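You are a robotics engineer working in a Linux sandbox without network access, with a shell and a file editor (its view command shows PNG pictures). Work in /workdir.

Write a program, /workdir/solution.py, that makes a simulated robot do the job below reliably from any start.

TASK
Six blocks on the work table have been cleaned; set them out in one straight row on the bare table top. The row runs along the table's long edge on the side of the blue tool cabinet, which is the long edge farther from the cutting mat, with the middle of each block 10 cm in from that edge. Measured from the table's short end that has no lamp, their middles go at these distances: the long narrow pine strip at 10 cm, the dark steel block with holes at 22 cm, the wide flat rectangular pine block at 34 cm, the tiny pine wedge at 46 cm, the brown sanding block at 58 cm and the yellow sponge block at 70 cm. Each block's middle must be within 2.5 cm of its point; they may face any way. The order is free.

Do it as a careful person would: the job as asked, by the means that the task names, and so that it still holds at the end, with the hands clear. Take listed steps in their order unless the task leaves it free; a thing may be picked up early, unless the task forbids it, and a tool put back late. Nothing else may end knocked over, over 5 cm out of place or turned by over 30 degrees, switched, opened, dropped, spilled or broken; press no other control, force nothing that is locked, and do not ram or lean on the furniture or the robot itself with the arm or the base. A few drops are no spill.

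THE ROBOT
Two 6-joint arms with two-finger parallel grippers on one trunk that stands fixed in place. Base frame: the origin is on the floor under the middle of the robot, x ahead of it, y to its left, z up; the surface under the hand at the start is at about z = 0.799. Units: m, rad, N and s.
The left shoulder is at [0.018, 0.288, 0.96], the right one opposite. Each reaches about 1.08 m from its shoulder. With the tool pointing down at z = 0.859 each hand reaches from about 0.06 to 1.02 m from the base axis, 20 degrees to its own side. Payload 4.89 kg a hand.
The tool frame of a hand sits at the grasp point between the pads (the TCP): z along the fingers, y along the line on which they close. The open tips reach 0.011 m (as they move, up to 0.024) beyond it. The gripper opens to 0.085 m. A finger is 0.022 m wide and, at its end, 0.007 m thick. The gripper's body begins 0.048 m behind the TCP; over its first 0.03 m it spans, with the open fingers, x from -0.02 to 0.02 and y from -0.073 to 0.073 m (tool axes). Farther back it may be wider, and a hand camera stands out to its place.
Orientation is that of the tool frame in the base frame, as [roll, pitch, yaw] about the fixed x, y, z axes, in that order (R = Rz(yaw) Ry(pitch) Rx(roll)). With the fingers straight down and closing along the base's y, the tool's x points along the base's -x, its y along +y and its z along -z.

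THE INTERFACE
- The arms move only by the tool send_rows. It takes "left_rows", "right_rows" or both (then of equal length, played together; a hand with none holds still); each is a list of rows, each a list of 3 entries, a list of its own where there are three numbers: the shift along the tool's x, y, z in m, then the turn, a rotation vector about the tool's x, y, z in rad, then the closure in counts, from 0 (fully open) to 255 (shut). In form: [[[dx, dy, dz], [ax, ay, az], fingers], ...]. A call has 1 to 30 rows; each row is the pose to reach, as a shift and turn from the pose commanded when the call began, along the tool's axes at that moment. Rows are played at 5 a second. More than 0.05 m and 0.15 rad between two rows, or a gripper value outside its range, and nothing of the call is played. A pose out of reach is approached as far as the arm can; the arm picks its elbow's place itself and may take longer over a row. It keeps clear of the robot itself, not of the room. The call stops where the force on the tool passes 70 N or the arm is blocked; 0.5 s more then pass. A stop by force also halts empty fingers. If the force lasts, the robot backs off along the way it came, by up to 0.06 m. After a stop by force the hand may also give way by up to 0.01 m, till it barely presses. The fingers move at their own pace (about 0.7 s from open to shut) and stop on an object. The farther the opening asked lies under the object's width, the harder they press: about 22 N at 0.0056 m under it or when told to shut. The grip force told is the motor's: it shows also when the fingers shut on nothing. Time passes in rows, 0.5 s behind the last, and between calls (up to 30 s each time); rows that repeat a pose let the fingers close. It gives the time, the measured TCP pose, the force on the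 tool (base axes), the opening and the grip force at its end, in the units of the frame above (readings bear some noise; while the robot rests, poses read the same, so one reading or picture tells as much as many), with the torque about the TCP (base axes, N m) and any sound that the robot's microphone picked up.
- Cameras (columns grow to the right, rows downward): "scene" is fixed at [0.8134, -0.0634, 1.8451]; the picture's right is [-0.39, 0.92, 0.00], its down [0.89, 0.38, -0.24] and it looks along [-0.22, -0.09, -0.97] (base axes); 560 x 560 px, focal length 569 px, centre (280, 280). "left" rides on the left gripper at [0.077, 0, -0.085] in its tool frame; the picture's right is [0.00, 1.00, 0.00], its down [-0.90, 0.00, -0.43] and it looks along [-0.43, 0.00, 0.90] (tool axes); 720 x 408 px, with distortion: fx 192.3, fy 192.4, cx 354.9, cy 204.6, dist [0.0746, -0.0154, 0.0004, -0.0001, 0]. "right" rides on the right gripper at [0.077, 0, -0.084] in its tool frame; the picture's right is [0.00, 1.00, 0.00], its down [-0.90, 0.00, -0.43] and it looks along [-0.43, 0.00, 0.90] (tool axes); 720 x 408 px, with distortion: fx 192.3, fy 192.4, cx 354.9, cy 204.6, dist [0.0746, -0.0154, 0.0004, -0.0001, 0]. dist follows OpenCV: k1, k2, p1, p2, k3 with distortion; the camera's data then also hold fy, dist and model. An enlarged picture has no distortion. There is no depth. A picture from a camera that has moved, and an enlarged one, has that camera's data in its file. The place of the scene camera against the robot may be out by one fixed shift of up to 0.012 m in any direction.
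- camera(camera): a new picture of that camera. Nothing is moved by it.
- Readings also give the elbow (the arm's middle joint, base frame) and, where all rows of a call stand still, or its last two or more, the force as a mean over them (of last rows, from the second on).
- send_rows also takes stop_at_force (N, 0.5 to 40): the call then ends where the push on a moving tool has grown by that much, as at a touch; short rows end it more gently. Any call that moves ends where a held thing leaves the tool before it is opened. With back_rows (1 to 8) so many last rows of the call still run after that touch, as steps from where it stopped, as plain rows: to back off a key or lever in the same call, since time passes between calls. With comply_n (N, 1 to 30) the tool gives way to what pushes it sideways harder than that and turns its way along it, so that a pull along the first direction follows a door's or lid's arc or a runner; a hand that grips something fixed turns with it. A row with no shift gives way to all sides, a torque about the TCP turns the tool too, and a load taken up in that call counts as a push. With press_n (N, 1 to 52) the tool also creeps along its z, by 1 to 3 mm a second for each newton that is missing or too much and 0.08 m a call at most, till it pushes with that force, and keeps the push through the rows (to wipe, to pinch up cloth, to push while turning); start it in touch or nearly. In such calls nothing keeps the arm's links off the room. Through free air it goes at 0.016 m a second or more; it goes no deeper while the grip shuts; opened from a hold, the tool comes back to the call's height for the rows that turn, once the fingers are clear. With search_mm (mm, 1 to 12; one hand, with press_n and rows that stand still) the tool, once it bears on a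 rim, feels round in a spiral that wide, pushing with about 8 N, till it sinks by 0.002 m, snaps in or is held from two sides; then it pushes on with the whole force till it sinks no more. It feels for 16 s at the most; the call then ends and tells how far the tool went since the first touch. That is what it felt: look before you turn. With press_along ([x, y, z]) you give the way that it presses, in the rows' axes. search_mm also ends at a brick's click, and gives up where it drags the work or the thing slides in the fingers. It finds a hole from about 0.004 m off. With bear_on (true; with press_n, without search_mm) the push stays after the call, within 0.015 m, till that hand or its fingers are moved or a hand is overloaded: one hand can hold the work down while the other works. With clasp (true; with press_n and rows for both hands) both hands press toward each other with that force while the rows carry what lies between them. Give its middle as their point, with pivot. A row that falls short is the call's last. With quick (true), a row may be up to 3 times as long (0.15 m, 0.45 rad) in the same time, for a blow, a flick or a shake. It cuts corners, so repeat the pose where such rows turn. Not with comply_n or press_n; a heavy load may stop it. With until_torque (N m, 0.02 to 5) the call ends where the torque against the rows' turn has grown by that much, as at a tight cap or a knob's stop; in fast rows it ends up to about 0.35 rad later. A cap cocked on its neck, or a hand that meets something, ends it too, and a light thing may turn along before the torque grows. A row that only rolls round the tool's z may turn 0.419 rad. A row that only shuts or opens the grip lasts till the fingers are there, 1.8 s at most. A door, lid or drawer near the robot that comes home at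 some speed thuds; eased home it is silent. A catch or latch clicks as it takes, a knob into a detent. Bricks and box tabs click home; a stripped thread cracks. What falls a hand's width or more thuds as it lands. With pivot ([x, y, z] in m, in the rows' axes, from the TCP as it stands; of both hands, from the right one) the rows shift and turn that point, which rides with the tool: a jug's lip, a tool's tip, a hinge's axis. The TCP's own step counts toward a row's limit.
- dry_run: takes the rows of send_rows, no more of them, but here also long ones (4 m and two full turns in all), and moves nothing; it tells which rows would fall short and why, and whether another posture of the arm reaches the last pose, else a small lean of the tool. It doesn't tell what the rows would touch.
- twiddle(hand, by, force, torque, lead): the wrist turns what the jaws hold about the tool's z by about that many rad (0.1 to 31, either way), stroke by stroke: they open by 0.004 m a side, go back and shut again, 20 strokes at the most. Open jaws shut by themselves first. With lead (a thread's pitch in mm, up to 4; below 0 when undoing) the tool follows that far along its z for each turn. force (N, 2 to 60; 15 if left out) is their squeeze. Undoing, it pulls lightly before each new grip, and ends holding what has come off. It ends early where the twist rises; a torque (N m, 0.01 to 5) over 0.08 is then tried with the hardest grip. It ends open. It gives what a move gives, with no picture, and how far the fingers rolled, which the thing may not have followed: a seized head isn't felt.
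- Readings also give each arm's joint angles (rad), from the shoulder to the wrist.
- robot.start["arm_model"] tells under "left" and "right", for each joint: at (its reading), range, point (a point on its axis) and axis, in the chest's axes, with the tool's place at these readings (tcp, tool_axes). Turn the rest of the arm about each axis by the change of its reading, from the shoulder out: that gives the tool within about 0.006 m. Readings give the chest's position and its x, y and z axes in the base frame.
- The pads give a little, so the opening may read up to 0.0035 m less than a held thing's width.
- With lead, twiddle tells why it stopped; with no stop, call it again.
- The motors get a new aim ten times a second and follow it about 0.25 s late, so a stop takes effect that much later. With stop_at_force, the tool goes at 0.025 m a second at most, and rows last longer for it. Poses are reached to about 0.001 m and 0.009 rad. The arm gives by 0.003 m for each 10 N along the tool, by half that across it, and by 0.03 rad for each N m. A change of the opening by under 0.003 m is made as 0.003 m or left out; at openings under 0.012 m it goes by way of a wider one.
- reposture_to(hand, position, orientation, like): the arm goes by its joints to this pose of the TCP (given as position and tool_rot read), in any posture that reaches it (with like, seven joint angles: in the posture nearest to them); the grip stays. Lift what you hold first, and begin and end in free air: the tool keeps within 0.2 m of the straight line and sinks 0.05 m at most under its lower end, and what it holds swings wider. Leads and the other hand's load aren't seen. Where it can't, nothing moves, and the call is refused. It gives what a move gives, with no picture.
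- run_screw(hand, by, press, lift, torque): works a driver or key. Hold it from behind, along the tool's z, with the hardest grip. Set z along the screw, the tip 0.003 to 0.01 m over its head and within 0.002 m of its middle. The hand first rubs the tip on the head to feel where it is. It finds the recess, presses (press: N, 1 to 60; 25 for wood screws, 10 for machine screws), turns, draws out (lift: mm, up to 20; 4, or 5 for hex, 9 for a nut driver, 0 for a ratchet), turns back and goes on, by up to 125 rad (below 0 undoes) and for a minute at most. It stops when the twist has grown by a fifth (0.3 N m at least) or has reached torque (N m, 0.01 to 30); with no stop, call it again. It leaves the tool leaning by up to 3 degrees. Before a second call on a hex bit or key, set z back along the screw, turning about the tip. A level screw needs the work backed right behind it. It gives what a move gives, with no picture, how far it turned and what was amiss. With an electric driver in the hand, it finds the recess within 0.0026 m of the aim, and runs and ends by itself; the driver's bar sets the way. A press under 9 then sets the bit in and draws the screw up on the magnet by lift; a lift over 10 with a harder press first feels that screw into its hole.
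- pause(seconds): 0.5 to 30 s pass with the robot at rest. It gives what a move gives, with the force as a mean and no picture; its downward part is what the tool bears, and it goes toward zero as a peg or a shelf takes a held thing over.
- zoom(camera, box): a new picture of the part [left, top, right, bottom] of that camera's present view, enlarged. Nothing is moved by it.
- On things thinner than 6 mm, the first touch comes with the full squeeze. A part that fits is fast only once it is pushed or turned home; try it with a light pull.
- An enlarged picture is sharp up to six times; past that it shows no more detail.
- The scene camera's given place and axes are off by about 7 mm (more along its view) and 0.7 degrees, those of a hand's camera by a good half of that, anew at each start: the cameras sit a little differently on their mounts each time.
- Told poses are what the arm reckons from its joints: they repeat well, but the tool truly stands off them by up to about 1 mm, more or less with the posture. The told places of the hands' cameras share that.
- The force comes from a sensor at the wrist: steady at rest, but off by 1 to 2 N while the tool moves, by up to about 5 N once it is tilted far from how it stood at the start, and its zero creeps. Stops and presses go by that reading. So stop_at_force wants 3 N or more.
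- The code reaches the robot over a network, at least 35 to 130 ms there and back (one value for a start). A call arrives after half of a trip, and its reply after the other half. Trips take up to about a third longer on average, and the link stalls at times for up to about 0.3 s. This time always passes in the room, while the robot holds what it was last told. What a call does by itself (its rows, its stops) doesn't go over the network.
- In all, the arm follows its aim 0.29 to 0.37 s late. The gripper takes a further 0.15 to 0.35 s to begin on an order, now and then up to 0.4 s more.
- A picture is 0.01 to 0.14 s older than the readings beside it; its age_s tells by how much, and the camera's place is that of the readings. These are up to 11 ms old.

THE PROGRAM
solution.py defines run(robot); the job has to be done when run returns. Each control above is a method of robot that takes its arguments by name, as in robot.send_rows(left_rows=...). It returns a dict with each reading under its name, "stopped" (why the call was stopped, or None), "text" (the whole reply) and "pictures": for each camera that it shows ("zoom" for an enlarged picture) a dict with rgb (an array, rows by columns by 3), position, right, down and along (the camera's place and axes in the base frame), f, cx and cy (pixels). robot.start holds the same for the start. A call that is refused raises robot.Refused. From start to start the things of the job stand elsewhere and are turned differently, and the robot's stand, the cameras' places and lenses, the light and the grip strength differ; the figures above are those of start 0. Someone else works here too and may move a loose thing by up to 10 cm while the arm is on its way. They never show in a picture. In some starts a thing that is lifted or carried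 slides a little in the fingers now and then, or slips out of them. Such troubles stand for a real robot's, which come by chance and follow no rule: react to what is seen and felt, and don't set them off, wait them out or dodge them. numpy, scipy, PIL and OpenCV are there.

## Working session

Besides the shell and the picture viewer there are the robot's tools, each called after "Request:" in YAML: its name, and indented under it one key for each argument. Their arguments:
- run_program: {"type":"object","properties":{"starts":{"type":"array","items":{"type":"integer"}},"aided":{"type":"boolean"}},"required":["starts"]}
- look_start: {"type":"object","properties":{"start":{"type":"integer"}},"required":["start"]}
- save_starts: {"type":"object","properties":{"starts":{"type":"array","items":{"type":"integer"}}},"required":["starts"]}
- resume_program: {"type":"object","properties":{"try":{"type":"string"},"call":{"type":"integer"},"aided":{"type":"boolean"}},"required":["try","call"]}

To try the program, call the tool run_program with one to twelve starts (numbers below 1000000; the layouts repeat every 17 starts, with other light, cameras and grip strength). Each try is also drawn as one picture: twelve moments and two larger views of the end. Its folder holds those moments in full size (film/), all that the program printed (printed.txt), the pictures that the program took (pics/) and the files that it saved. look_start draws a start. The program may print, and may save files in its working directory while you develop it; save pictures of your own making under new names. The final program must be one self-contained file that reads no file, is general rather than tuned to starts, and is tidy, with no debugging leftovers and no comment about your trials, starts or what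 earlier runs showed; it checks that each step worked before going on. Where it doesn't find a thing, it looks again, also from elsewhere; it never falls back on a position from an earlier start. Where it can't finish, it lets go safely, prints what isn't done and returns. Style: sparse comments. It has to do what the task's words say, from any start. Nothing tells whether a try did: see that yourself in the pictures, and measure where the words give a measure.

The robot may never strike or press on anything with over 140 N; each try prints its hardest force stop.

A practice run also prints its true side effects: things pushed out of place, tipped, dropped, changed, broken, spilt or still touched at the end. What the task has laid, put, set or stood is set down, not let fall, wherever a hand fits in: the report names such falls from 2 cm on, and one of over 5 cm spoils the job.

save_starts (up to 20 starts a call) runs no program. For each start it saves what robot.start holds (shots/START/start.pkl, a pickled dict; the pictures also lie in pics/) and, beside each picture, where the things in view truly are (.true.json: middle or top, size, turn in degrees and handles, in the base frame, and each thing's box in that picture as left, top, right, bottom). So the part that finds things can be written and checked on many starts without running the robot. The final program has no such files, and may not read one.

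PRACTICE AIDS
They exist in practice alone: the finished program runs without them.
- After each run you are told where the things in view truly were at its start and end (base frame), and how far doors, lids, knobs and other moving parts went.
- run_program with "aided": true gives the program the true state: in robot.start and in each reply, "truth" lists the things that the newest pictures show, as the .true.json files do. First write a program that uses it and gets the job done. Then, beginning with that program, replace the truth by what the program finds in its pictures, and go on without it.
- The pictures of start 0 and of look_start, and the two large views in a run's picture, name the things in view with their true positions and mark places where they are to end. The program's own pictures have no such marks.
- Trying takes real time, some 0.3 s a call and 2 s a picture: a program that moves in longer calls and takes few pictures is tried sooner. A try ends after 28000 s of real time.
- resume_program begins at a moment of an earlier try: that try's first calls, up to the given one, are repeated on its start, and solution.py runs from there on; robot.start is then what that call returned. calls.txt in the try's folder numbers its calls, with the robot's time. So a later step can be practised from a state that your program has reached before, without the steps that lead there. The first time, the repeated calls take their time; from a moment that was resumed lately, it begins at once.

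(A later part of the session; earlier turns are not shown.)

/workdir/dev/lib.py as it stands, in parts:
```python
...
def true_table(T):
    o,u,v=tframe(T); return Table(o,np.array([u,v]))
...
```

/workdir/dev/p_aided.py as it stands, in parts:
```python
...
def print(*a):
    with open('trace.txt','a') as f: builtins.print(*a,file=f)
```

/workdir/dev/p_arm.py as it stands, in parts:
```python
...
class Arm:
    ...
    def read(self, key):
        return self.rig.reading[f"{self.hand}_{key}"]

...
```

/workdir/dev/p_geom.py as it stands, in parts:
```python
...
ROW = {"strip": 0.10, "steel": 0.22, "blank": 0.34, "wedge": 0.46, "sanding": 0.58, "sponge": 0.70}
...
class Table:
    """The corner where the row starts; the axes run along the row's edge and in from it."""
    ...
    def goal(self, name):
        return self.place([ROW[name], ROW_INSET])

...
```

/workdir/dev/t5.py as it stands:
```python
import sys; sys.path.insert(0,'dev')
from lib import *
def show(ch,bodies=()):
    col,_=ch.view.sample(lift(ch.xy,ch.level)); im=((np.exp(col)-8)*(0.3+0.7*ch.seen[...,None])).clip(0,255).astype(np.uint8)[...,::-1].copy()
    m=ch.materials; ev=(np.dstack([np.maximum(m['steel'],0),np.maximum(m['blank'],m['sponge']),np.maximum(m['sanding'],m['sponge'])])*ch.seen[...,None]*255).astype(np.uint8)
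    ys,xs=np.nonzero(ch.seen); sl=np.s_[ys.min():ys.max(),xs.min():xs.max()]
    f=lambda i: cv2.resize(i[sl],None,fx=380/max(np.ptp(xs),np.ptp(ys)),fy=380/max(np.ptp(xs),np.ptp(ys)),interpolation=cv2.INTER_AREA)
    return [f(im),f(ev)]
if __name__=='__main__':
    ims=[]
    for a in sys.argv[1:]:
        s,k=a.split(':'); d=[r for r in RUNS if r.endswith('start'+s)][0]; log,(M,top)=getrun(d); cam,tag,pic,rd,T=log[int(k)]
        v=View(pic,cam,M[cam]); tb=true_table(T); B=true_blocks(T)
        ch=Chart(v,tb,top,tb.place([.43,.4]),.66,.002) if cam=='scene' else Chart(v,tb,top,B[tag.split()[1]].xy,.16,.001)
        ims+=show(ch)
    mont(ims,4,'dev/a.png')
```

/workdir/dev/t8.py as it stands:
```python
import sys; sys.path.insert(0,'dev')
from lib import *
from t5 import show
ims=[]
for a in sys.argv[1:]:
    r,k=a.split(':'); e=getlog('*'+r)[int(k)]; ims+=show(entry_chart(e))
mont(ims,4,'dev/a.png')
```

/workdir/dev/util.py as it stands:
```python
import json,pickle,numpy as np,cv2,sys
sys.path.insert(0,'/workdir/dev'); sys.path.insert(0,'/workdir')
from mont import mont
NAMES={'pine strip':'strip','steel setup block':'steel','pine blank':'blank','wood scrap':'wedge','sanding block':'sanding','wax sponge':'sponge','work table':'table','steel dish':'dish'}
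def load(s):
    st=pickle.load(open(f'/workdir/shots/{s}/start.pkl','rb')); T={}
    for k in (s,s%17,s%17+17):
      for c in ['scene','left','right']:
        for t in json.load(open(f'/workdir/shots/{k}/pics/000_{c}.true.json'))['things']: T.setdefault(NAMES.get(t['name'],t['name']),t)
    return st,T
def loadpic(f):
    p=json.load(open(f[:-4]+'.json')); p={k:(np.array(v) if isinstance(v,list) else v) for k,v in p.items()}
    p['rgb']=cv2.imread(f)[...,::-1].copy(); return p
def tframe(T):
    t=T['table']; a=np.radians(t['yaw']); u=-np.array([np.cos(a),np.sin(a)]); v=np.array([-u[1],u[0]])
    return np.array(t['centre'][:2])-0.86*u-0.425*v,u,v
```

Request:
run_program:
  starts: [20,21,22,23,24,25,26,27,28,29,30,31]
  aided: true

```text
start 20: the program ran to its end; ended at 279 s after 165 calls; force stops 0; side effects: none; picture: runs/010_start20/film.png
truly, at the start (base frame, m): pine strip middle [0.536, 0.205, 0.808], turned 135.0 degrees; work table middle [1.135, -0.279, 0.4], turned 135.0 degrees; steel setup block middle [0.754, 0.187, 0.824], turned 135.0 degrees; pine blank middle [0.588, -0.097, 0.808], turned 135.0 degrees; wood scrap middle [0.831, 0.173, 0.808], turned 108.0 degrees; sanding block middle [0.787, -0.093, 0.814], turned 135.0 degrees; wax sponge middle [0.834, -0.347, 0.813]
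truly, at the end (base frame, m): pine strip middle [0.366, 0.027, 0.808], turned -135.0 degrees; work table middle [1.135, -0.279, 0.4], turned 135.0 degrees; steel setup block middle [0.452, -0.058, 0.824], turned -135.0 degrees; pine blank middle [0.537, -0.143, 0.808], turned -135.0 degrees; wood scrap middle [0.624, -0.229, 0.808], turned 45.0 degrees; sanding block middle [0.709, -0.31, 0.814], turned -135.0 degrees; wax sponge middle [0.79, -0.399, 0.813]
truly, parts that move: screw case lid turns from 0 (shut) to 115 (open) degrees: -0 at the start, -0 to -0 on the way, -0 at the end
All six blocks are in place.

start 21: the program ran to its end; ended at 323 s after 192 calls; force stops 0; side effects: none; picture: runs/010_start21/film.png
truly, at the start (base frame, m): pine strip middle [0.604, 0.189, 0.808], turned 135.0 degrees; work table middle [1.135, -0.208, 0.4], turned 135.0 degrees; steel setup block middle [0.758, 0.078, 0.824], turned 135.0 degrees; pine blank middle [0.685, 0.054, 0.808], turned 135.0 degrees; wood scrap middle [0.903, 0.08, 0.808], turned 62.0 degrees; sanding block middle [0.865, -0.074, 0.814], turned 135.0 degrees; wax sponge middle [0.812, -0.156, 0.813]
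truly, at the end (base frame, m): pine strip middle [0.372, 0.1, 0.808], turned -135.0 degrees; work table middle [1.135, -0.208, 0.4], turned 135.0 degrees; steel setup block middle [0.456, 0.016, 0.824], turned -135.0 degrees; pine blank middle [0.541, -0.069, 0.808], turned -135.0 degrees; wood scrap middle [0.625, -0.155, 0.808], turned 42.0 degrees; sanding block middle [0.712, -0.237, 0.814], turned -135.0 degrees; wax sponge middle [0.796, -0.324, 0.813]
truly, parts that move: screw case lid turns from 0 (shut) to 115 (open) degrees: -0 at the start, -0 to -0 on the way, -0 at the end
All six blocks are in place.

start 22: the program ran to its end; ended at 320 s after 199 calls; force stops 0; side effects: none; picture: runs/010_start22/film.png
truly, at the start (base frame, m): pine strip middle [0.686, 0.238, 0.808], turned 135.0 degrees; work table middle [1.135, -0.138, 0.4], turned 135.0 degrees; steel setup block middle [0.888, 0.147, 0.824], turned 135.0 degrees; pine blank middle [0.592, 0.189, 0.808], turned 135.0 degrees; wood scrap middle [0.77, 0.038, 0.808], turned 151.0 degrees; sanding block middle [0.884, -0.003, 0.814], turned 135.0 degrees; wax sponge middle [0.897, -0.182, 0.813]
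truly, at the end (base frame, m): pine strip middle [0.369, 0.169, 0.808], turned -135.0 degrees; work table middle [1.135, -0.138, 0.4], turned 135.0 degrees; steel setup block middle [0.454, 0.084, 0.824], turned -135.0 degrees; pine blank middle [0.538, 0.001, 0.808], turned -135.0 degrees; wood scrap middle [0.622, -0.084, 0.808], turned -138.0 degrees; sanding block middle [0.71, -0.173, 0.814], turned 135.0 degrees; wax sponge middle [0.789, -0.258, 0.813]
truly, parts that move: screw case lid turns from 0 (shut) to 115 (open) degrees: -0 at the start, -0 to -0 on the way, -0 at the end; screw case catch turns from 0 (shut) to 80 (open) degrees: -0 at the start, -0 to -0 on the way, -0 at the end
All six blocks are in place.

start 23: the program ran to its end; ended at 273 s after 157 calls; force stops 0; side effects: none; picture: runs/010_start23/film.png
truly, at the start (base frame, m): pine strip middle [0.522, 0.308, 0.808], turned 135.0 degrees; work table middle [1.1, -0.173, 0.4], turned 135.0 degrees; steel setup block middle [0.658, 0.402, 0.824], turned 135.0 degrees; pine blank middle [0.606, 0.36, 0.808], turned 135.0 degrees; wood scrap middle [0.843, 0.111, 0.808], turned -5.0 degrees; sanding block middle [0.767, -0.006, 0.814], turned 135.0 degrees; wax sponge middle [0.73, -0.105, 0.813]
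truly, at the end (base frame, m): pine strip middle [0.334, 0.134, 0.808], turned 45.0 degrees; work table middle [1.1, -0.173, 0.4], turned 135.0 degrees; steel setup block middle [0.418, 0.049, 0.824], turned -136.0 degrees; pine blank middle [0.503, -0.037, 0.808], turned -136.0 degrees; wood scrap middle [0.587, -0.121, 0.808], turned 42.0 degrees; sanding block middle [0.673, -0.206, 0.814], turned -135.0 degrees; wax sponge middle [0.76, -0.288, 0.813]
truly, parts that move: screw case lid turns from 0 (shut) to 115 (open) degrees: -0 at the start, -0 to -0 on the way, -0 at the end
All six blocks are in place.

start 24: the program ran to its end; ended at 788 s after 533 calls; force stops 0; side effects: none; picture: runs/010_start24/film.png
truly, at the start (base frame, m): pine strip middle [0.692, 0.148, 0.808], turned 135.0 degrees; work table middle [1.206, -0.208, 0.4], turned 135.0 degrees; steel setup block middle [0.867, 0.211, 0.824], turned 135.0 degrees; pine blank middle [0.82, -0.161, 0.808], turned 135.0 degrees; wood scrap middle [0.807, -0.004, 0.808], turned 53.0 degrees; sanding block middle [0.945, -0.139, 0.814], turned 135.0 degrees; wax sponge middle [0.983, -0.291, 0.813]
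truly, at the end (base frame, m): pine strip middle [0.443, 0.099, 0.808], turned -135.0 degrees; work table middle [1.206, -0.208, 0.4], turned 135.0 degrees; steel setup block middle [0.53, 0.013, 0.824], turned -134.0 degrees; pine blank middle [0.615, -0.07, 0.808], turned -135.0 degrees; wood scrap middle [0.7, -0.156, 0.808], turned 43.0 degrees; sanding block middle [0.786, -0.239, 0.814], turned -135.0 degrees; wax sponge middle [0.869, -0.325, 0.813]
truly, parts that move: screw case lid turns from 0 (shut) to 115 (open) degrees: -0 at the start, -0 to -0 on the way, -0 at the end; screw case catch turns from 0 (shut) to 80 (open) degrees: -0 at the start, -0 to -0 on the way, -0 at the end
Not in place: wedge

start 25: the program ran to its end; ended at 290 s after 167 calls; force stops 0; side effects: none; picture: runs/010_start25/film.png
truly, at the start (base frame, m): pine strip middle [0.533, 0.243, 0.808], turned 135.0 degrees; work table middle [1.135, -0.208, 0.4], turned 135.0 degrees; steel setup block middle [0.687, 0.363, 0.824], turned 135.0 degrees; pine blank middle [0.784, 0.141, 0.808], turned 135.0 degrees; wood scrap middle [0.79, 0.279, 0.808], turned -91.0 degrees; sanding block middle [0.68, -0.05, 0.814], turned 135.0 degrees; wax sponge middle [0.883, -0.086, 0.813]; steel dish middle [0.955, 0.148, 0.807], turned 135.0 degrees
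truly, at the end (base frame, m): pine strip middle [0.369, 0.099, 0.808], turned 45.0 degrees; work table middle [1.135, -0.208, 0.4], turned 135.0 degrees; steel setup block middle [0.453, 0.013, 0.824], turned -135.0 degrees; pine blank middle [0.538, -0.072, 0.808], turned -135.0 degrees; wood scrap middle [0.624, -0.156, 0.808], turned -133.0 degrees; sanding block middle [0.71, -0.239, 0.814], turned -135.0 degrees; wax sponge middle [0.793, -0.322, 0.813]
truly, parts that move: screw case lid turns from 0 (shut) to 115 (open) degrees: -0 at the start, -0 to -0 on the way, -0 at the end
All six blocks are in place.

start 26: the program ran to its end; ended at 268 s after 153 calls; force stops 0; side effects: none; picture: runs/010_start26/film.png
truly, at the start (base frame, m): pine strip middle [0.637, 0.233, 0.808], turned 135.0 degrees; work table middle [1.206, -0.208, 0.4], turned 135.0 degrees; steel setup block middle [0.783, 0.148, 0.824], turned 135.0 degrees; pine blank middle [0.641, -0.14, 0.808], turned 135.0 degrees; wood scrap middle [0.891, 0.059, 0.808], turned 169.0 degrees; sanding block middle [0.951, -0.125, 0.814], turned 135.0 degrees; wax sponge middle [0.908, -0.267, 0.813]
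truly, at the end (base frame, m): pine strip middle [0.441, 0.099, 0.808], turned -135.0 degrees; work table middle [1.206, -0.208, 0.4], turned 135.0 degrees; steel setup block middle [0.526, 0.015, 0.824], turned -135.0 degrees; pine blank middle [0.61, -0.071, 0.808], turned -135.0 degrees; wood scrap middle [0.696, -0.156, 0.808], turned -138.0 degrees; sanding block middle [0.784, -0.238, 0.814], turned -135.0 degrees; wax sponge middle [0.869, -0.323, 0.813]
truly, parts that move: screw case lid turns from 0 (shut) to 115 (open) degrees: -0 at the start, -0 to -0 on the way, -0 at the end; screw case catch turns from 0 (shut) to 80 (open) degrees: -0 at the start, -0 to -0 on the way, -0 at the end
All six blocks are in place.

start 27: the program ran to its end; ended at 289 s after 174 calls; force stops 0; side effects: none; picture: runs/010_start27/film.png
truly, at the start (base frame, m): pine strip middle [0.6, 0.259, 0.808], turned 135.0 degrees; work table middle [1.135, -0.208, 0.4], turned 135.0 degrees; steel setup block middle [0.759, 0.142, 0.824], turned 135.0 degrees; pine blank middle [0.6, -0.009, 0.808], turned 135.0 degrees; wood scrap middle [0.868, 0.218, 0.808], turned -156.0 degrees; sanding block middle [0.742, -0.074, 0.814], turned 135.0 degrees; wax sponge middle [0.917, -0.153, 0.813]
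truly, at the end (base frame, m): pine strip middle [0.371, 0.099, 0.808], turned -135.0 degrees; work table middle [1.135, -0.208, 0.4], turned 135.0 degrees; steel setup block middle [0.456, 0.014, 0.824], turned -134.0 degrees; pine blank middle [0.539, -0.071, 0.808], turned -134.0 degrees; wood scrap middle [0.624, -0.156, 0.808], turned -137.0 degrees; sanding block middle [0.712, -0.238, 0.814], turned -135.0 degrees; wax sponge middle [0.796, -0.323, 0.813]
truly, parts that move: screw case catch turns from 0 (shut) to 80 (open) degrees: -0 at the start, -0 to -0 on the way, -0 at the end; screw case lid turns from 0 (shut) to 115 (open) degrees: -0 at the start, -0 to -0 on the way, -0 at the end
All six blocks are in place.

start 28: the program ran to its end; ended at 280 s after 159 calls; force stops 0; side effects: none; picture: runs/010_start28/film.png
truly, at the start (base frame, m): pine strip middle [0.67, 0.18, 0.808], turned 135.0 degrees; work table middle [1.17, -0.244, 0.4], turned 135.0 degrees; steel setup block middle [0.779, 0.112, 0.824], turned 135.0 degrees; pine blank middle [0.666, -0.185, 0.808], turned 135.0 degrees; wood scrap middle [0.923, 0.176, 0.808], turned 21.0 degrees; sanding block middle [0.839, -0.183, 0.814], turned 135.0 degrees; wax sponge middle [0.972, -0.31, 0.813]
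truly, at the end (base frame, m): pine strip middle [0.403, 0.065, 0.808], turned -135.0 degrees; work table middle [1.17, -0.244, 0.4], turned 135.0 degrees; steel setup block middle [0.491, -0.019, 0.824], turned -135.0 degrees; pine blank middle [0.574, -0.105, 0.808], turned -135.0 degrees; wood scrap middle [0.659, -0.189, 0.808], turned 43.0 degrees; sanding block middle [0.748, -0.272, 0.814], turned -135.0 degrees; wax sponge middle [0.832, -0.357, 0.813]
truly, parts that move: screw case catch turns from 0 (shut) to 80 (open) degrees: -0 at the start, -0 to -0 on the way, -0 at the end; screw case lid turns from 0 (shut) to 115 (open) degrees: -0 at the start, -0 to -0 on the way, -0 at the end
All six blocks are in place.

start 29: the program ran to its end; ended at 290 s after 176 calls; force stops 0; side effects: none; picture: runs/010_start29/film.png
truly, at the start (base frame, m): pine strip middle [0.649, 0.236, 0.808], turned 135.0 degrees; work table middle [1.17, -0.244, 0.4], turned 135.0 degrees; steel setup block middle [0.798, 0.208, 0.824], turned 135.0 degrees; pine blank middle [0.688, 0.059, 0.808], turned 135.0 degrees; wood scrap middle [0.796, 0.117, 0.808], turned 16.0 degrees; sanding block middle [0.878, -0.069, 0.814], turned 135.0 degrees; wax sponge middle [0.95, -0.156, 0.813]
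truly, at the end (base frame, m): pine strip middle [0.409, 0.065, 0.808], turned -135.0 degrees; work table middle [1.17, -0.244, 0.4], turned 135.0 degrees; steel setup block middle [0.493, -0.019, 0.824], turned -135.0 degrees; pine blank middle [0.579, -0.105, 0.808], turned -135.0 degrees; wood scrap middle [0.664, -0.189, 0.808], turned 43.0 degrees; sanding block middle [0.749, -0.273, 0.814], turned -136.0 degrees; wax sponge middle [0.833, -0.36, 0.813]
truly, parts that move: screw case catch turns from 0 (shut) to 80 (open) degrees: -0 at the start, -0 to -0 on the way, -0 at the end; screw case lid turns from 0 (shut) to 115 (open) degrees: -0 at the start, -0 to -0 on the way, -0 at the end
All six blocks are in place.

start 30: the program ran to its end; ended at 270 s after 155 calls; force stops 0; side effects: none; picture: runs/010_start30/film.png
truly, at the start (base frame, m): pine strip middle [0.586, 0.17, 0.808], turned 135.0 degrees; work table middle [1.135, -0.208, 0.4], turned 135.0 degrees; steel setup block middle [0.768, 0.083, 0.824], turned 135.0 degrees; pine blank middle [0.602, -0.086, 0.808], turned 135.0 degrees; wood scrap middle [0.661, 0.097, 0.808], turned 117.0 degrees; sanding block middle [0.846, -0.054, 0.814], turned 135.0 degrees; wax sponge middle [0.943, -0.252, 0.813]
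truly, at the end (base frame, m): pine strip middle [0.367, 0.1, 0.808], turned -135.0 degrees; work table middle [1.135, -0.208, 0.4], turned 135.0 degrees; steel setup block middle [0.452, 0.015, 0.824], turned -135.0 degrees; pine blank middle [0.536, -0.071, 0.808], turned -135.0 degrees; wood scrap middle [0.622, -0.157, 0.808], turned 46.0 degrees; sanding block middle [0.707, -0.238, 0.814], turned -135.0 degrees; wax sponge middle [0.793, -0.324, 0.813]
truly, parts that move: screw case lid turns from 0 (shut) to 115 (open) degrees: -0 at the start, -0 to -0 on the way, -0 at the end; screw case catch turns from 0 (shut) to 80 (open) degrees: -0 at the start, -0 to -0 on the way, -0 at the end
All six blocks are in place.

start 31: the program ran to its end; ended at 300 s after 182 calls; force stops 0; side effects: none; picture: runs/010_start31/film.png
truly, at the start (base frame, m): pine strip middle [0.577, 0.164, 0.808], turned 135.0 degrees; work table middle [1.135, -0.208, 0.4], turned 135.0 degrees; steel setup block middle [0.707, 0.082, 0.824], turned 135.0 degrees; pine blank middle [0.614, -0.156, 0.808], turned 135.0 degrees; wood scrap middle [0.819, 0.108, 0.808], turned -62.0 degrees; sanding block middle [0.85, -0.099, 0.814], turned 135.0 degrees; wax sponge middle [0.859, -0.354, 0.813]; wood screw middle [0.94, 0.136, 0.805], turned -132.0 degrees; wood screw middle [0.953, 0.15, 0.805], turned 30.0 degrees; steel dish middle [0.955, 0.148, 0.807], turned 135.0 degrees; wood screw middle [0.97, 0.16, 0.805], turned 50.0 degrees
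truly, at the end (base frame, m): pine strip middle [0.37, 0.101, 0.808], turned -136.0 degrees; work table middle [1.135, -0.208, 0.4], turned 135.0 degrees; steel setup block middle [0.455, 0.013, 0.824], turned -135.0 degrees; pine blank middle [0.54, -0.072, 0.808], turned -135.0 degrees; wood scrap middle [0.624, -0.155, 0.808], turned -134.0 degrees; sanding block middle [0.711, -0.238, 0.814], turned -135.0 degrees; wax sponge middle [0.792, -0.327, 0.813]
truly, parts that move: screw case lid turns from 0 (shut) to 115 (open) degrees: -0 at the start, -0 to -0 on the way, -0 at the end
All six blocks are in place.
```

```bash
cd /workdir; cat > dev/score.py <<'EOF'
import sys,glob,pickle; sys.path.insert(0,'/workdir/dev')
from lib import *
for d in [d for g in sys.argv[1].split(',') for d in sorted(glob.glob('/workdir/runs/'+g))]:
    L=pickle.load(open(d+'/log.pkl','rb')); T=L[-1]['truth']; tb=true_table(T); est=Table(*L[-1]['table'])
    tr=open(d+'/trace.txt').read()
    print(d.split('/')[-1],'err',[round(1000*np.linalg.norm(np.array(T[n]['centre'][:2])-tb.goal(n))) for n in ROW],'table',[round(1000*np.linalg.norm(est.goal(n)-tb.goal(n))) for n in ('strip','sponge')],'transfers',tr.count('transfer '),'ids',tr.count('  id '),'slips',tr.count('left the tool'),tr.strip().split('\n')[-1])
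EOF
python dev/score.py '010*'; ls runs/010_start24; grep -E "wedge" runs/010_start24/trace.txt | cut -c1-150 | head -60
```

```text
010_start20 err [2, 2, 2, 3, 2, 4] table [2, 1] transfers 6 ids 60 slips 0  271.3 end 400s real
010_start21 err [4, 4, 4, 3, 6, 4] table [2, 2] transfers 8 ids 70 slips 0  316.5 end 449s real
010_start22 err [1, 2, 1, 1, 4, 5] table [1, 1] transfers 6 ids 87 slips 0  312.8 end 470s real
010_start23 err [1, 1, 2, 1, 1, 3] table [1, 1] transfers 6 ids 54 slips 0  267.8 end 393s real
010_start24 err [4, 7, 7, 7, 8, 6] table [6, 7] transfers 20 ids 242 slips 0  783.1 end 1026s real
010_start25 err [1, 2, 2, 2, 3, 3] table [1, 1] transfers 6 ids 63 slips 0  283.2 end 414s real
010_start26 err [2, 2, 2, 3, 6, 6] table [3, 3] transfers 6 ids 50 slips 0  263.5 end 359s real
010_start27 err [3, 3, 2, 2, 5, 4] table [2, 2] transfers 6 ids 70 slips 0  281.7 end 436s real
010_start28 err [1, 4, 2, 3, 7, 6] table [1, 2] transfers 6 ids 55 slips 0  272.4 end 372s real
010_start29 err [6, 6, 7, 7, 7, 6] table [4, 4] transfers 6 ids 71 slips 0  284.0 end 407s real
010_start30 err [1, 1, 2, 2, 2, 1] table [2, 2] transfers 6 ids 50 slips 0  265.2 end 364s real
010_start31 err [3, 3, 3, 2, 4, 2] table [3, 2] transfers 7 ids 66 slips 1  293.5 end 403s real
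calls.txt
film
film.png
log.pkl
pics
printed.txt
solution.py
trace.txt
  47.9   id 6 wedge scene [0.434 0.288] q 0.64 (array([0.428, 0.285]), 53, 0.019) err [0.5 1.6] 1.2s
  47.9   id 7 wedge scene [0.684 0.593] q 0.46 (array([0.645, 0.616]), 53, 0.019) err [388.2  83.3] 0.7s
  47.9   id 8 wedge scene [0.661 0.619] q 0.48 (array([0.648, 0.616]), 48, 0.019) err [389.9  81.4] 0.8s
  47.9   id 9 wedge scene [0.694 0.58 ] q 0.34 (array([0.666, 0.605]), 262, 0.019) err [395.   60.4] 1.1s
  47.9   id 10 wedge scene [0.671 0.603] q 0.47 (array([0.655, 0.614]), 190, 0.019) err [393.2  74.9] 1.0s
  90.2   id 18 wedge scene [0.428 0.285] q 0.63 (array([0.428, 0.285]), 53, 0.019) err [0.4 1.6] 1.6s
  90.2   id 19 wedge scene [0.684 0.593] q 0.46 (array([0.655, 0.614]), 190, 0.019) err [393.   74.8] 1.8s
  90.2   id 20 wedge scene [0.667 0.627] q 0.48 (array([0.651, 0.61 ]), 72, 0.019) err [388.   74.9] 1.2s
  90.2   id 21 wedge scene [0.662 0.612] q 0.47 (array([0.657, 0.615]), 187, 0.019) err [395.5  74.8] 0.6s
  90.2   id 22 wedge scene [0.694 0.58 ] q 0.35 (array([0.659, 0.615]), 271, 0.019) err [396.7  72.9] 1.3s
 103.5   id 23 wedge right [0.428 0.285] q 0.72 (array([0.429, 0.284]), 53, 0.019) err [0.9 0.6] 1.4s
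 103.5 transfer wedge right cost 0.9 w 0.019 o 0.043 yaw 0.92->0.79 tilt 0.00 to [0.46 0.1 ] clutter [[0.56, 0.77], [0.48, 0.54], [0.67, 0.61], [0.8, 
 127.8   id 30 wedge scene [0.46 0.1 ] q 0.49 (array([0.464, 0.108]), 268, 0.019) err [8.4 2.4] 2.6s
 127.8   id 31 wedge scene [0.684 0.593] q 0.45 (array([0.657, 0.615]), 187, 0.019) err [502.5 226.8] 1.3s
 127.8   id 32 wedge scene [0.665 0.626] q 0.47 (array([0.656, 0.613]), 197, 0.019) err [501.  225.4] 0.8s
 127.8   id 33 wedge scene [0.674 0.606] q 0.45 (array([0.649, 0.616]), 43, 0.019) err [497.5 232.1] 1.4s
 127.8   id 34 wedge scene [0.428 0.553] q 0.46 (array([0.434, 0.544]), 218, 0.019) err [294.9 333.4] 1.0s
 140.4   id 35 wedge right [0.46 0.1 ] q 0.75 (array([0.461, 0.101]), 44, 0.019) err [ 0.7 -0.1] 1.0s
 175.1   id 43 wedge scene [0.461 0.101] q 0.49 (array([0.465, 0.107]), 267, 0.019) err [8.4 1.9] 0.9s
 175.1   id 44 wedge scene [0.684 0.593] q 0.46 (array([0.655, 0.614]), 190, 0.019) err [500.5 226.9] 0.7s
 175.1   id 45 wedge scene [0.667 0.627] q 0.48 (array([0.65 , 0.612]), 55, 0.019) err [495.9 228.9] 0.6s
 175.1   id 46 wedge scene [0.674 0.606] q 0.46 (array([0.645, 0.617]), 54, 0.019) err [495.4 235.9] 0.6s
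 175.1   id 47 wedge scene [0.658 0.613] q 0.45 (array([0.655, 0.614]), 190, 0.019) err [500.7 226.9] 1.1s
 186.8   id 48 wedge right [0.461 0.101] q 0.74 (array([0.461, 0.1  ]), 44, 0.019) err [ 0.6 -0.3] 1.8s
 219.7   id 56 wedge scene [0.461 0.1  ] q 0.48 (array([0.465, 0.108]), 268, 0.019) err [8.4 2.1] 1.4s
 219.7   id 57 wedge scene [0.667 0.627] q 0.48 (array([0.656, 0.615]), 187, 0.019) err [502.5 226.9] 1.0s
 219.7   id 58 wedge scene [0.684 0.593] q 0.46 (array([0.656, 0.614]), 190, 0.019) err [500.9 226.6] 1.6s
 219.7   id 59 wedge scene [0.674 0.606] q 0.45 (array([0.652, 0.613]), 47, 0.019) err [497.2 228.4] 1.8s
 219.7   id 60 wedge scene [0.658 0.613] q 0.33 (array([0.666, 0.608]), 276, 0.019) err [504.2 215.1] 1.3s
 231.1   id 61 wedge right [0.461 0.1  ] q 0.69 (array([0.461, 0.1  ]), 44, 0.019) err [ 0.6 -0.1] 0.8s
 263.6   id 69 wedge scene [0.461 0.1  ] q 0.45 (array([0.465, 0.108]), 269, 0.019) err [8.6 2.4] 2.6s
 263.6   id 70 wedge scene [0.684 0.593] q 0.45 (array([0.655, 0.614]), 190, 0.019) err [500.7 226.8] 1.2s
 263.6   id 71 wedge scene [0.667 0.627] q 0.48 (array([0.648, 0.612]), 53, 0.019) err [494.  230.8] 0.7s
 263.6   id 72 wedge scene [0.428 0.55 ] q 0.52 (array([0.433, 0.541]), 217, 0.019) err [292.  331.9] 0.7s
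 263.6   id 73 wedge scene [0.662 0.612] q 0.47 (array([0.65 , 0.612]), 60, 0.019) err [495.  229.1] 1.8s
 301.6   id 81 wedge scene [0.433 0.541] q 0.50 (array([0.433, 0.539]), 221, 0.019) err [290.2 329.9] 0.7s
 301.6   id 82 wedge scene [0.684 0.593] q 0.45 (array([0.655, 0.614]), 190, 0.019) err [500.5 226.9] 0.5s
 301.6   id 83 wedge scene [0.667 0.627] q 0.48 (array([0.648, 0.619]), 40, 0.019) err [499.2 235.9] 1.1s
 301.6   id 84 wedge scene [0.662 0.612] q 0.46 (array([0.655, 0.616]), 173, 0.019) err [501.5 228.1] 1.0s
 301.6   id 85 wedge scene [0.469 0.106] q 0.52 (array([0.618, 0.11 ]), 225, 0.019) err [ 118.5 -104.6] 1.5s
 337.7   id 93 wedge scene [0.618 0.11 ] q 0.51 (array([0.466, 0.105]), 156, 0.019) err [ 8.  -0.6] 0.5s
 337.7   id 94 wedge scene [0.667 0.627] q 0.48 (array([0.651, 0.613]), 50, 0.019) err [496.9 229.3] 0.5s
 337.7   id 95 wedge scene [0.684 0.593] q 0.46 (array([0.655, 0.614]), 185, 0.019) err [501.  226.9] 0.6s
 337.7   id 96 wedge scene [0.428 0.55 ] q 0.50 (array([0.433, 0.54 ]), 220, 0.019) err [290.9 330.9] 0.8s
 337.7   id 97 wedge scene [0.658 0.613] q 0.36 (array([0.665, 0.609]), 274, 0.019) err [504.  216.4] 0.7s
 337.7   id 98 wedge scene [0.469 0.106] q 0.49 (array([0.465, 0.106]), 152, 0.019) err [7.5 0.3] 0.9s
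 372.1   id 106 wedge scene [0.466 0.105] q 0.54 (array([0.617, 0.108]), 228, 0.019) err [ 116.4 -104.7] 0.4s
 372.1   id 107 wedge scene [0.684 0.593] q 0.45 (array([0.657, 0.615]), 200, 0.019) err [502.7 225.9] 0.4s
 372.1   id 108 wedge scene [0.66  0.617] q 0.48 (array([0.649, 0.614]), 52, 0.019) err [496.  231.4] 0.4s
 372.1   id 109 wedge scene [0.428 0.553] q 0.50 (array([0.434, 0.542]), 220, 0.019) err [292.5 331.9] 0.4s
 372.1   id 110 wedge scene [0.67 0.63] q 0.48 (array([0.648, 0.616]), 47, 0.019) err [496.9 233.3] 0.4s
 406.9   id 118 wedge scene [0.617 0.108] q 0.51 (array([0.466, 0.105]), 157, 0.019) err [ 8.  -0.7] 0.4s
 406.9   id 119 wedge scene [0.685 0.592] q 0.46 (array([0.655, 0.614]), 190, 0.019) err [500.7 226.8] 0.4s
 406.9   id 120 wedge scene [0.667 0.627] q 0.48 (array([0.651, 0.613]), 50, 0.019) err [496.7 228.9] 0.4s
 406.9   id 121 wedge scene [0.428 0.55 ] q 0.51 (array([0.433, 0.542]), 217, 0.019) err [292.2 331.9] 0.4s
 406.9   id 122 wedge scene [0.658 0.613] q 0.33 (array([0.666, 0.608]), 276, 0.019) err [504.2 214.9] 0.4s
 406.9   id 123 wedge scene [0.675 0.604] q 0.46 (array([0.65 , 0.614]), 48, 0.019) err [496.9 230.8] 0.4s
 439.2   id 131 wedge scene [0.433 0.542] q 0.49 (array([0.433, 0.539]), 221, 0.019) err [290.2 329.9] 0.4s
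 439.2   id 132 wedge scene [0.667 0.627] q 0.48 (array([0.646, 0.617]), 50, 0.019) err [496.  235.6] 0.4s
 439.2   id 133 wedge scene [0.684 0.593] q 0.45 (array([0.649, 0.612]), 58, 0.019) err [495.  229.4] 0.4s
```

```bash
cd /workdir; time OMP_NUM_THREADS=1 python dev/t10.py '010*'
```

```text
scene sponge 29 q [0.76, 0.78, 0.81] 010_start23:11 q-alt [0.2, 0.28] 010_start25:1 far 0.00 010_start20:1 0 ex [3.58, 6.35] ey [0.99, 4.83] yaw [0.36, 1.27]
scene steel 31 q [0.76, 0.79, 0.85] 010_start24:39 q-alt [0.11, 0.22] 010_start28:3 far 0.62 010_start21:2 [0.48, 0.53] ex [0.58, 3.08] ey [0.52, 3.08] yaw [0.0, 1.07]
scene blank 29 q [0.69, 0.71, 0.79] 010_start31:4 q-alt [0.69, 0.79] 010_start31:4 far 0.44 010_start27:4 [0.16, 0.36] ex [0.58, 2.25] ey [0.67, 2.44] yaw [0.0, 0.43]
scene strip 25 q [0.75, 0.76, 0.83] 010_start30:14 q-alt [-0.02, 0.33] 010_start31:21 far 0.40 010_start30:4 [1.03, 0.28] ex [0.71, 4.09] ey [0.75, 4.16] yaw [0.19, 0.39]
scene sanding 25 q [0.78, 0.83, 0.86] 010_start28:31 q-alt [0.28, 0.35] 010_start28:31 far 0.00 010_start20:9 0 ex [1.02, 6.19] ey [1.2, 5.15] yaw [0.0, 2.64]
scene wedge 27 q [0.48, 0.54, 0.69] 010_start24:85 q-alt [0.05, 0.22] 010_start24:30 far 0.57 010_start20:10 [0.43, 0.56] ex [0.95, 10.12] ey [0.71, 5.37] yaw [1.31, 134.65]
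hand sponge 12 q [0.73, 0.77, 0.8] 010_start20:19 q-alt [0.16, 0.23] 010_start20:19 far 0.00 010_start20:19 0 ex [2.73, 3.74] ey [1.24, 2.76] yaw [0.23, 1.42]
hand steel 12 q [0.0, 0.86, 0.9] 010_start22:56 q-alt [0.0, 0.18] 010_start22:56 far 0.54 010_start22:57 [0.47, 0.54] ex [0.71, 1.75] ey [0.65, 1.67] yaw [0.0, 0.0]
hand blank 12 q [0.76, 0.79, 0.83] 010_start22:32 q-alt [0.76, 0.83] 010_start22:32 far 0.15 010_start29:42 [0.26, 0.2] ex [0.61, 3.06] ey [0.54, 1.28] yaw [0.0, 0.0]
hand strip 12 q [0.78, 0.8, 0.84] 010_start23:9 q-alt [0.39, 0.49] 010_start23:9 far 0.00 010_start20:11 0 ex [0.49, 1.88] ey [0.42, 1.46] yaw [0.0, 0.19]
hand sanding 15 q [0.0, 0.78, 0.87] 010_start21:23 q-alt [-0.85, 0.48] 010_start21:23 far 0.46 010_start31:62 [0.58, 0.07] ex [3.04, 7.7] ey [1.16, 8.82] yaw [0.0, 0.91]
hand wedge 14 q [0.63, 0.68, 0.75] 010_start21:67 q-alt [0.15, 0.2] 010_start30:41 far 0.59 010_start28:50 [0.44, 0.59] ex [0.48, 2.12] ey [0.56, 2.22] yaw [1.09, 2.0]
real	1m34.703s
user	2m53.863s
sys	0m0.863s
```

```bash
cd /workdir; grep -E "wedge (left|right)|transfer" runs/010_start24/trace.txt | cut -c1-130 | tail -22; grep -vE "scene|holds" runs/010_start21/trace.txt | cut -c1-140 | sed -n 8,30p; grep -vE "scene|holds" runs/010_start22/trace.txt | cut -c1-140 | sed -n 20,32p;  OMP_NUM_THREADS=1 python dev/t8.py 010_start24:30 010_start24:72 010_start28:50 010_start21:23 010_start22:56 010_start31:21
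```

```text
 103.5 transfer wedge right cost 0.9 w 0.019 o 0.043 yaw 0.92->0.79 tilt 0.00 to [0.46 0.1 ] clutter [[0.56, 0.77], [0.48, 0.54], 
 140.4   id 35 wedge right [0.46 0.1 ] q 0.75 (array([0.461, 0.101]), 44, 0.019) err [ 0.7 -0.1] 1.0s
 149.4 transfer steel left cost 1.1 w 0.025 o 0.049 yaw -0.79->0.79 tilt 0.00 to [0.22 0.1 ] clutter [[0.55, 0.77], [0.48, 0.54], 
 186.8   id 48 wedge right [0.461 0.101] q 0.74 (array([0.461, 0.1  ]), 44, 0.019) err [ 0.6 -0.3] 1.8s
 195.7 transfer blank right cost 1.2 w 0.075 o 0.085 yaw -0.79->0.79 tilt 0.00 to [0.34 0.1 ] clutter [[0.56, 0.77], [0.48, 0.54],
 231.1   id 61 wedge right [0.461 0.1  ] q 0.69 (array([0.461, 0.1  ]), 44, 0.019) err [ 0.6 -0.1] 0.8s
 240.1 transfer sponge right cost 2.4 w 0.046 o 0.070 yaw -0.31->0.79 tilt -0.30 to [0.7 0.1] clutter [[0.55, 0.77], [0.48, 0.54],
 276.7 transfer sanding right cost 2.7 w 0.062 o 0.085 yaw -0.78->0.79 tilt -0.30 to [0.58 0.1 ] clutter [[0.56, 0.77], [0.48, 0.5
 313.1 transfer sanding right cost 3.8 w 0.062 o 0.085 yaw 0.79->0.79 tilt 0.00 to [0.5  0.26] clutter [[0.55, 0.76], [0.48, 0.54]
 349.9 transfer sanding right cost 0.8 w 0.062 o 0.085 yaw 0.79->0.79 tilt 0.00 to [0.58 0.1 ] clutter [[0.55, 0.77], [0.48, 0.54]
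 382.7 transfer sanding right cost 3.6 w 0.062 o 0.085 yaw 0.79->0.79 tilt 0.00 to [0.5  0.26] clutter [[0.55, 0.77], [0.48, 0.54]
 417.2 transfer sanding right cost 0.8 w 0.062 o 0.085 yaw 0.80->0.79 tilt 0.00 to [0.58 0.1 ] clutter [[0.55, 0.77], [0.48, 0.54]
 449.2 transfer sanding right cost 3.1 w 0.062 o 0.085 yaw 0.79->0.79 tilt 0.00 to [0.5  0.26] clutter [[0.55, 0.76], [0.48, 0.54]
 484.5 transfer sanding right cost 0.8 w 0.062 o 0.085 yaw 0.80->0.79 tilt 0.00 to [0.58 0.1 ] clutter [[0.56, 0.77], [0.48, 0.54]
 518.5 transfer sanding right cost 3.6 w 0.062 o 0.085 yaw 0.79->0.79 tilt 0.00 to [0.5  0.26] clutter [[0.56, 0.77], [0.48, 0.55]
 553.4 transfer sanding right cost 0.8 w 0.062 o 0.085 yaw 0.80->0.79 tilt 0.00 to [0.58 0.1 ] clutter [[0.56, 0.77], [0.48, 0.54]
 586.4 transfer sanding right cost 2.8 w 0.062 o 0.085 yaw 0.79->0.79 tilt 0.00 to [0.5  0.26] clutter [[0.55, 0.77], [0.48, 0.54]
 621.4 transfer sanding right cost 0.8 w 0.062 o 0.085 yaw 0.79->0.79 tilt 0.00 to [0.58 0.1 ] clutter [[0.56, 0.77], [0.48, 0.53]
 656.3 transfer sanding right cost 3.6 w 0.062 o 0.085 yaw 0.79->0.79 tilt 0.00 to [0.5  0.26] clutter [[0.56, 0.77], [0.48, 0.54]
 692.5 transfer sanding right cost 0.8 w 0.062 o 0.085 yaw 0.76->0.79 tilt 0.00 to [0.58 0.1 ] clutter [[0.55, 0.77], [0.48, 0.54]
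 725.4 transfer sanding right cost 3.6 w 0.062 o 0.085 yaw 0.79->0.79 tilt 0.00 to [0.5  0.26] clutter [[0.55, 0.77], [0.48, 0.54]
 760.7 transfer sanding right cost 0.8 w 0.062 o 0.085 yaw 0.76->0.79 tilt 0.00 to [0.58 0.1 ] clutter [[0.56, 0.77], [0.48, 0.55]
  84.2 survey 8
  94.7   id 15 sponge right [0.589 0.236] q 0.79 (array([0.594, 0.23 ]), 83, 0.027) err [-1.4 -1.8] 1.3s
  94.7 transfer sponge right cost 1.1 w 0.046 o 0.062 yaw 1.45->0.79 tilt 0.00 to [0.7 0.1] clutter [[0.48, 0.54]]
 108.8   STOP stopped in row 8 (right hand): the force on the tool changed by as muc
 108.8   lowered True dz 0.0010
 116.7 survey 16
 127.2   id 23 sanding right [0.571 0.326] q 0.85 (array([0.57 , 0.339]), 135, 0.03) err [ 6.2 10.9] 0.9s
 127.2 transfer sanding right cost 1.4 w 0.062 o 0.085 yaw -0.79->0.79 tilt 0.00 to [0.58 0.1 ] clutter [[0.48, 0.54]]
 134.0   STOP stopped in row 5 (right hand): the force on the tool changed by as muc
 141.1 survey 24
 151.3   id 31 sanding right [0.57  0.326] q 0.85 (array([0.569, 0.34 ]), 135, 0.03) err [ 6.1 12.2] 1.0s
 151.3 transfer sanding right cost 1.5 w 0.062 o 0.085 yaw 2.35->0.79 tilt 0.00 to [0.58 0.1 ] clutter [[0.48, 0.54]]
 163.4   STOP stopped in row 5 (right hand): the force on the tool changed by as muc
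 173.2 survey 32
 183.3   id 39 sanding right [0.571 0.326] q 0.85 (array([0.569, 0.326]), 135, 0.03) err [-3.6  2.9] 2.0s
 183.3 transfer sanding right cost 1.3 w 0.062 o 0.085 yaw -0.79->0.79 tilt 0.00 to [0.58 0.1 ] clutter [[0.48, 0.55]]
 199.2   STOP stopped in row 8 (right hand): the force on the tool changed by as muc
 199.2   lowered True dz 0.0005
 207.1 survey 40
 217.2   id 47 steel right [0.389 0.359] q 0.89 (array([0.389, 0.36 ]), 135, 0.051) err [0.2 1.1] 2.6s
 217.2 transfer steel right cost 1.8 w 0.025 o 0.049 yaw -0.79->0.79 tilt 0.00 to [0.22 0.1 ] clutter [[0.48, 0.54]]
 235.4   STOP stopped in row 12 (right hand): the force on the tool changed by as mu
 235.4   lowered True dz 0.0002
 178.8   id 44 sponge right [0.725 0.225] q 0.78 (array([0.721, 0.231]), 104, 0.027) err [2.  3.4] 1.2s
 178.8 transfer sponge right cost 1.4 w 0.046 o 0.070 yaw 1.81->0.78 tilt 0.00 to [0.7 0.1] clutter [[0.48, 0.56], [0.84, 0.37], [1.01, 0.36
 194.3   STOP stopped in row 8 (right hand): the force on the tool changed by as muc
 194.3   lowered True dz 0.0002
 202.8 survey 45
 216.3   id 56 steel left [0.482 0.452] q 0.50 (array([0.472, 0.54 ]), 82, 0.051) err [54.  69.2] 2.4s
 219.9   id 57 steel left [0.472 0.54 ] q 0.77 (array([0.483, 0.451]), 135, 0.051) err [-0.8 -0.9] 2.0s
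 223.5   id 58 steel left [0.483 0.451] q 0.52 (array([0.472, 0.538]), 71, 0.051) err [52.9 67.2] 3.4s
 226.8   id 59 steel left [0.472 0.538] q 0.74 (array([0.483, 0.452]), 135, 0.051) err [-0.6 -0.6] 3.6s
 232.7 survey 60
 245.9   id 71 steel left [0.482 0.452] q 0.81 (array([0.483, 0.451]), 135, 0.051) err [-1.  -0.9] 1.1s
 245.9 transfer steel left cost 1.6 w 0.025 o 0.035 yaw -0.79->0.78 tilt 0.00 to [0.22 0.1 ] clutter [[0.48, 0.56], [0.84, 0.37], [1.04, 0.3
 264.4   STOP stopped in row 9 (left hand): the force on the tool changed by as much
```

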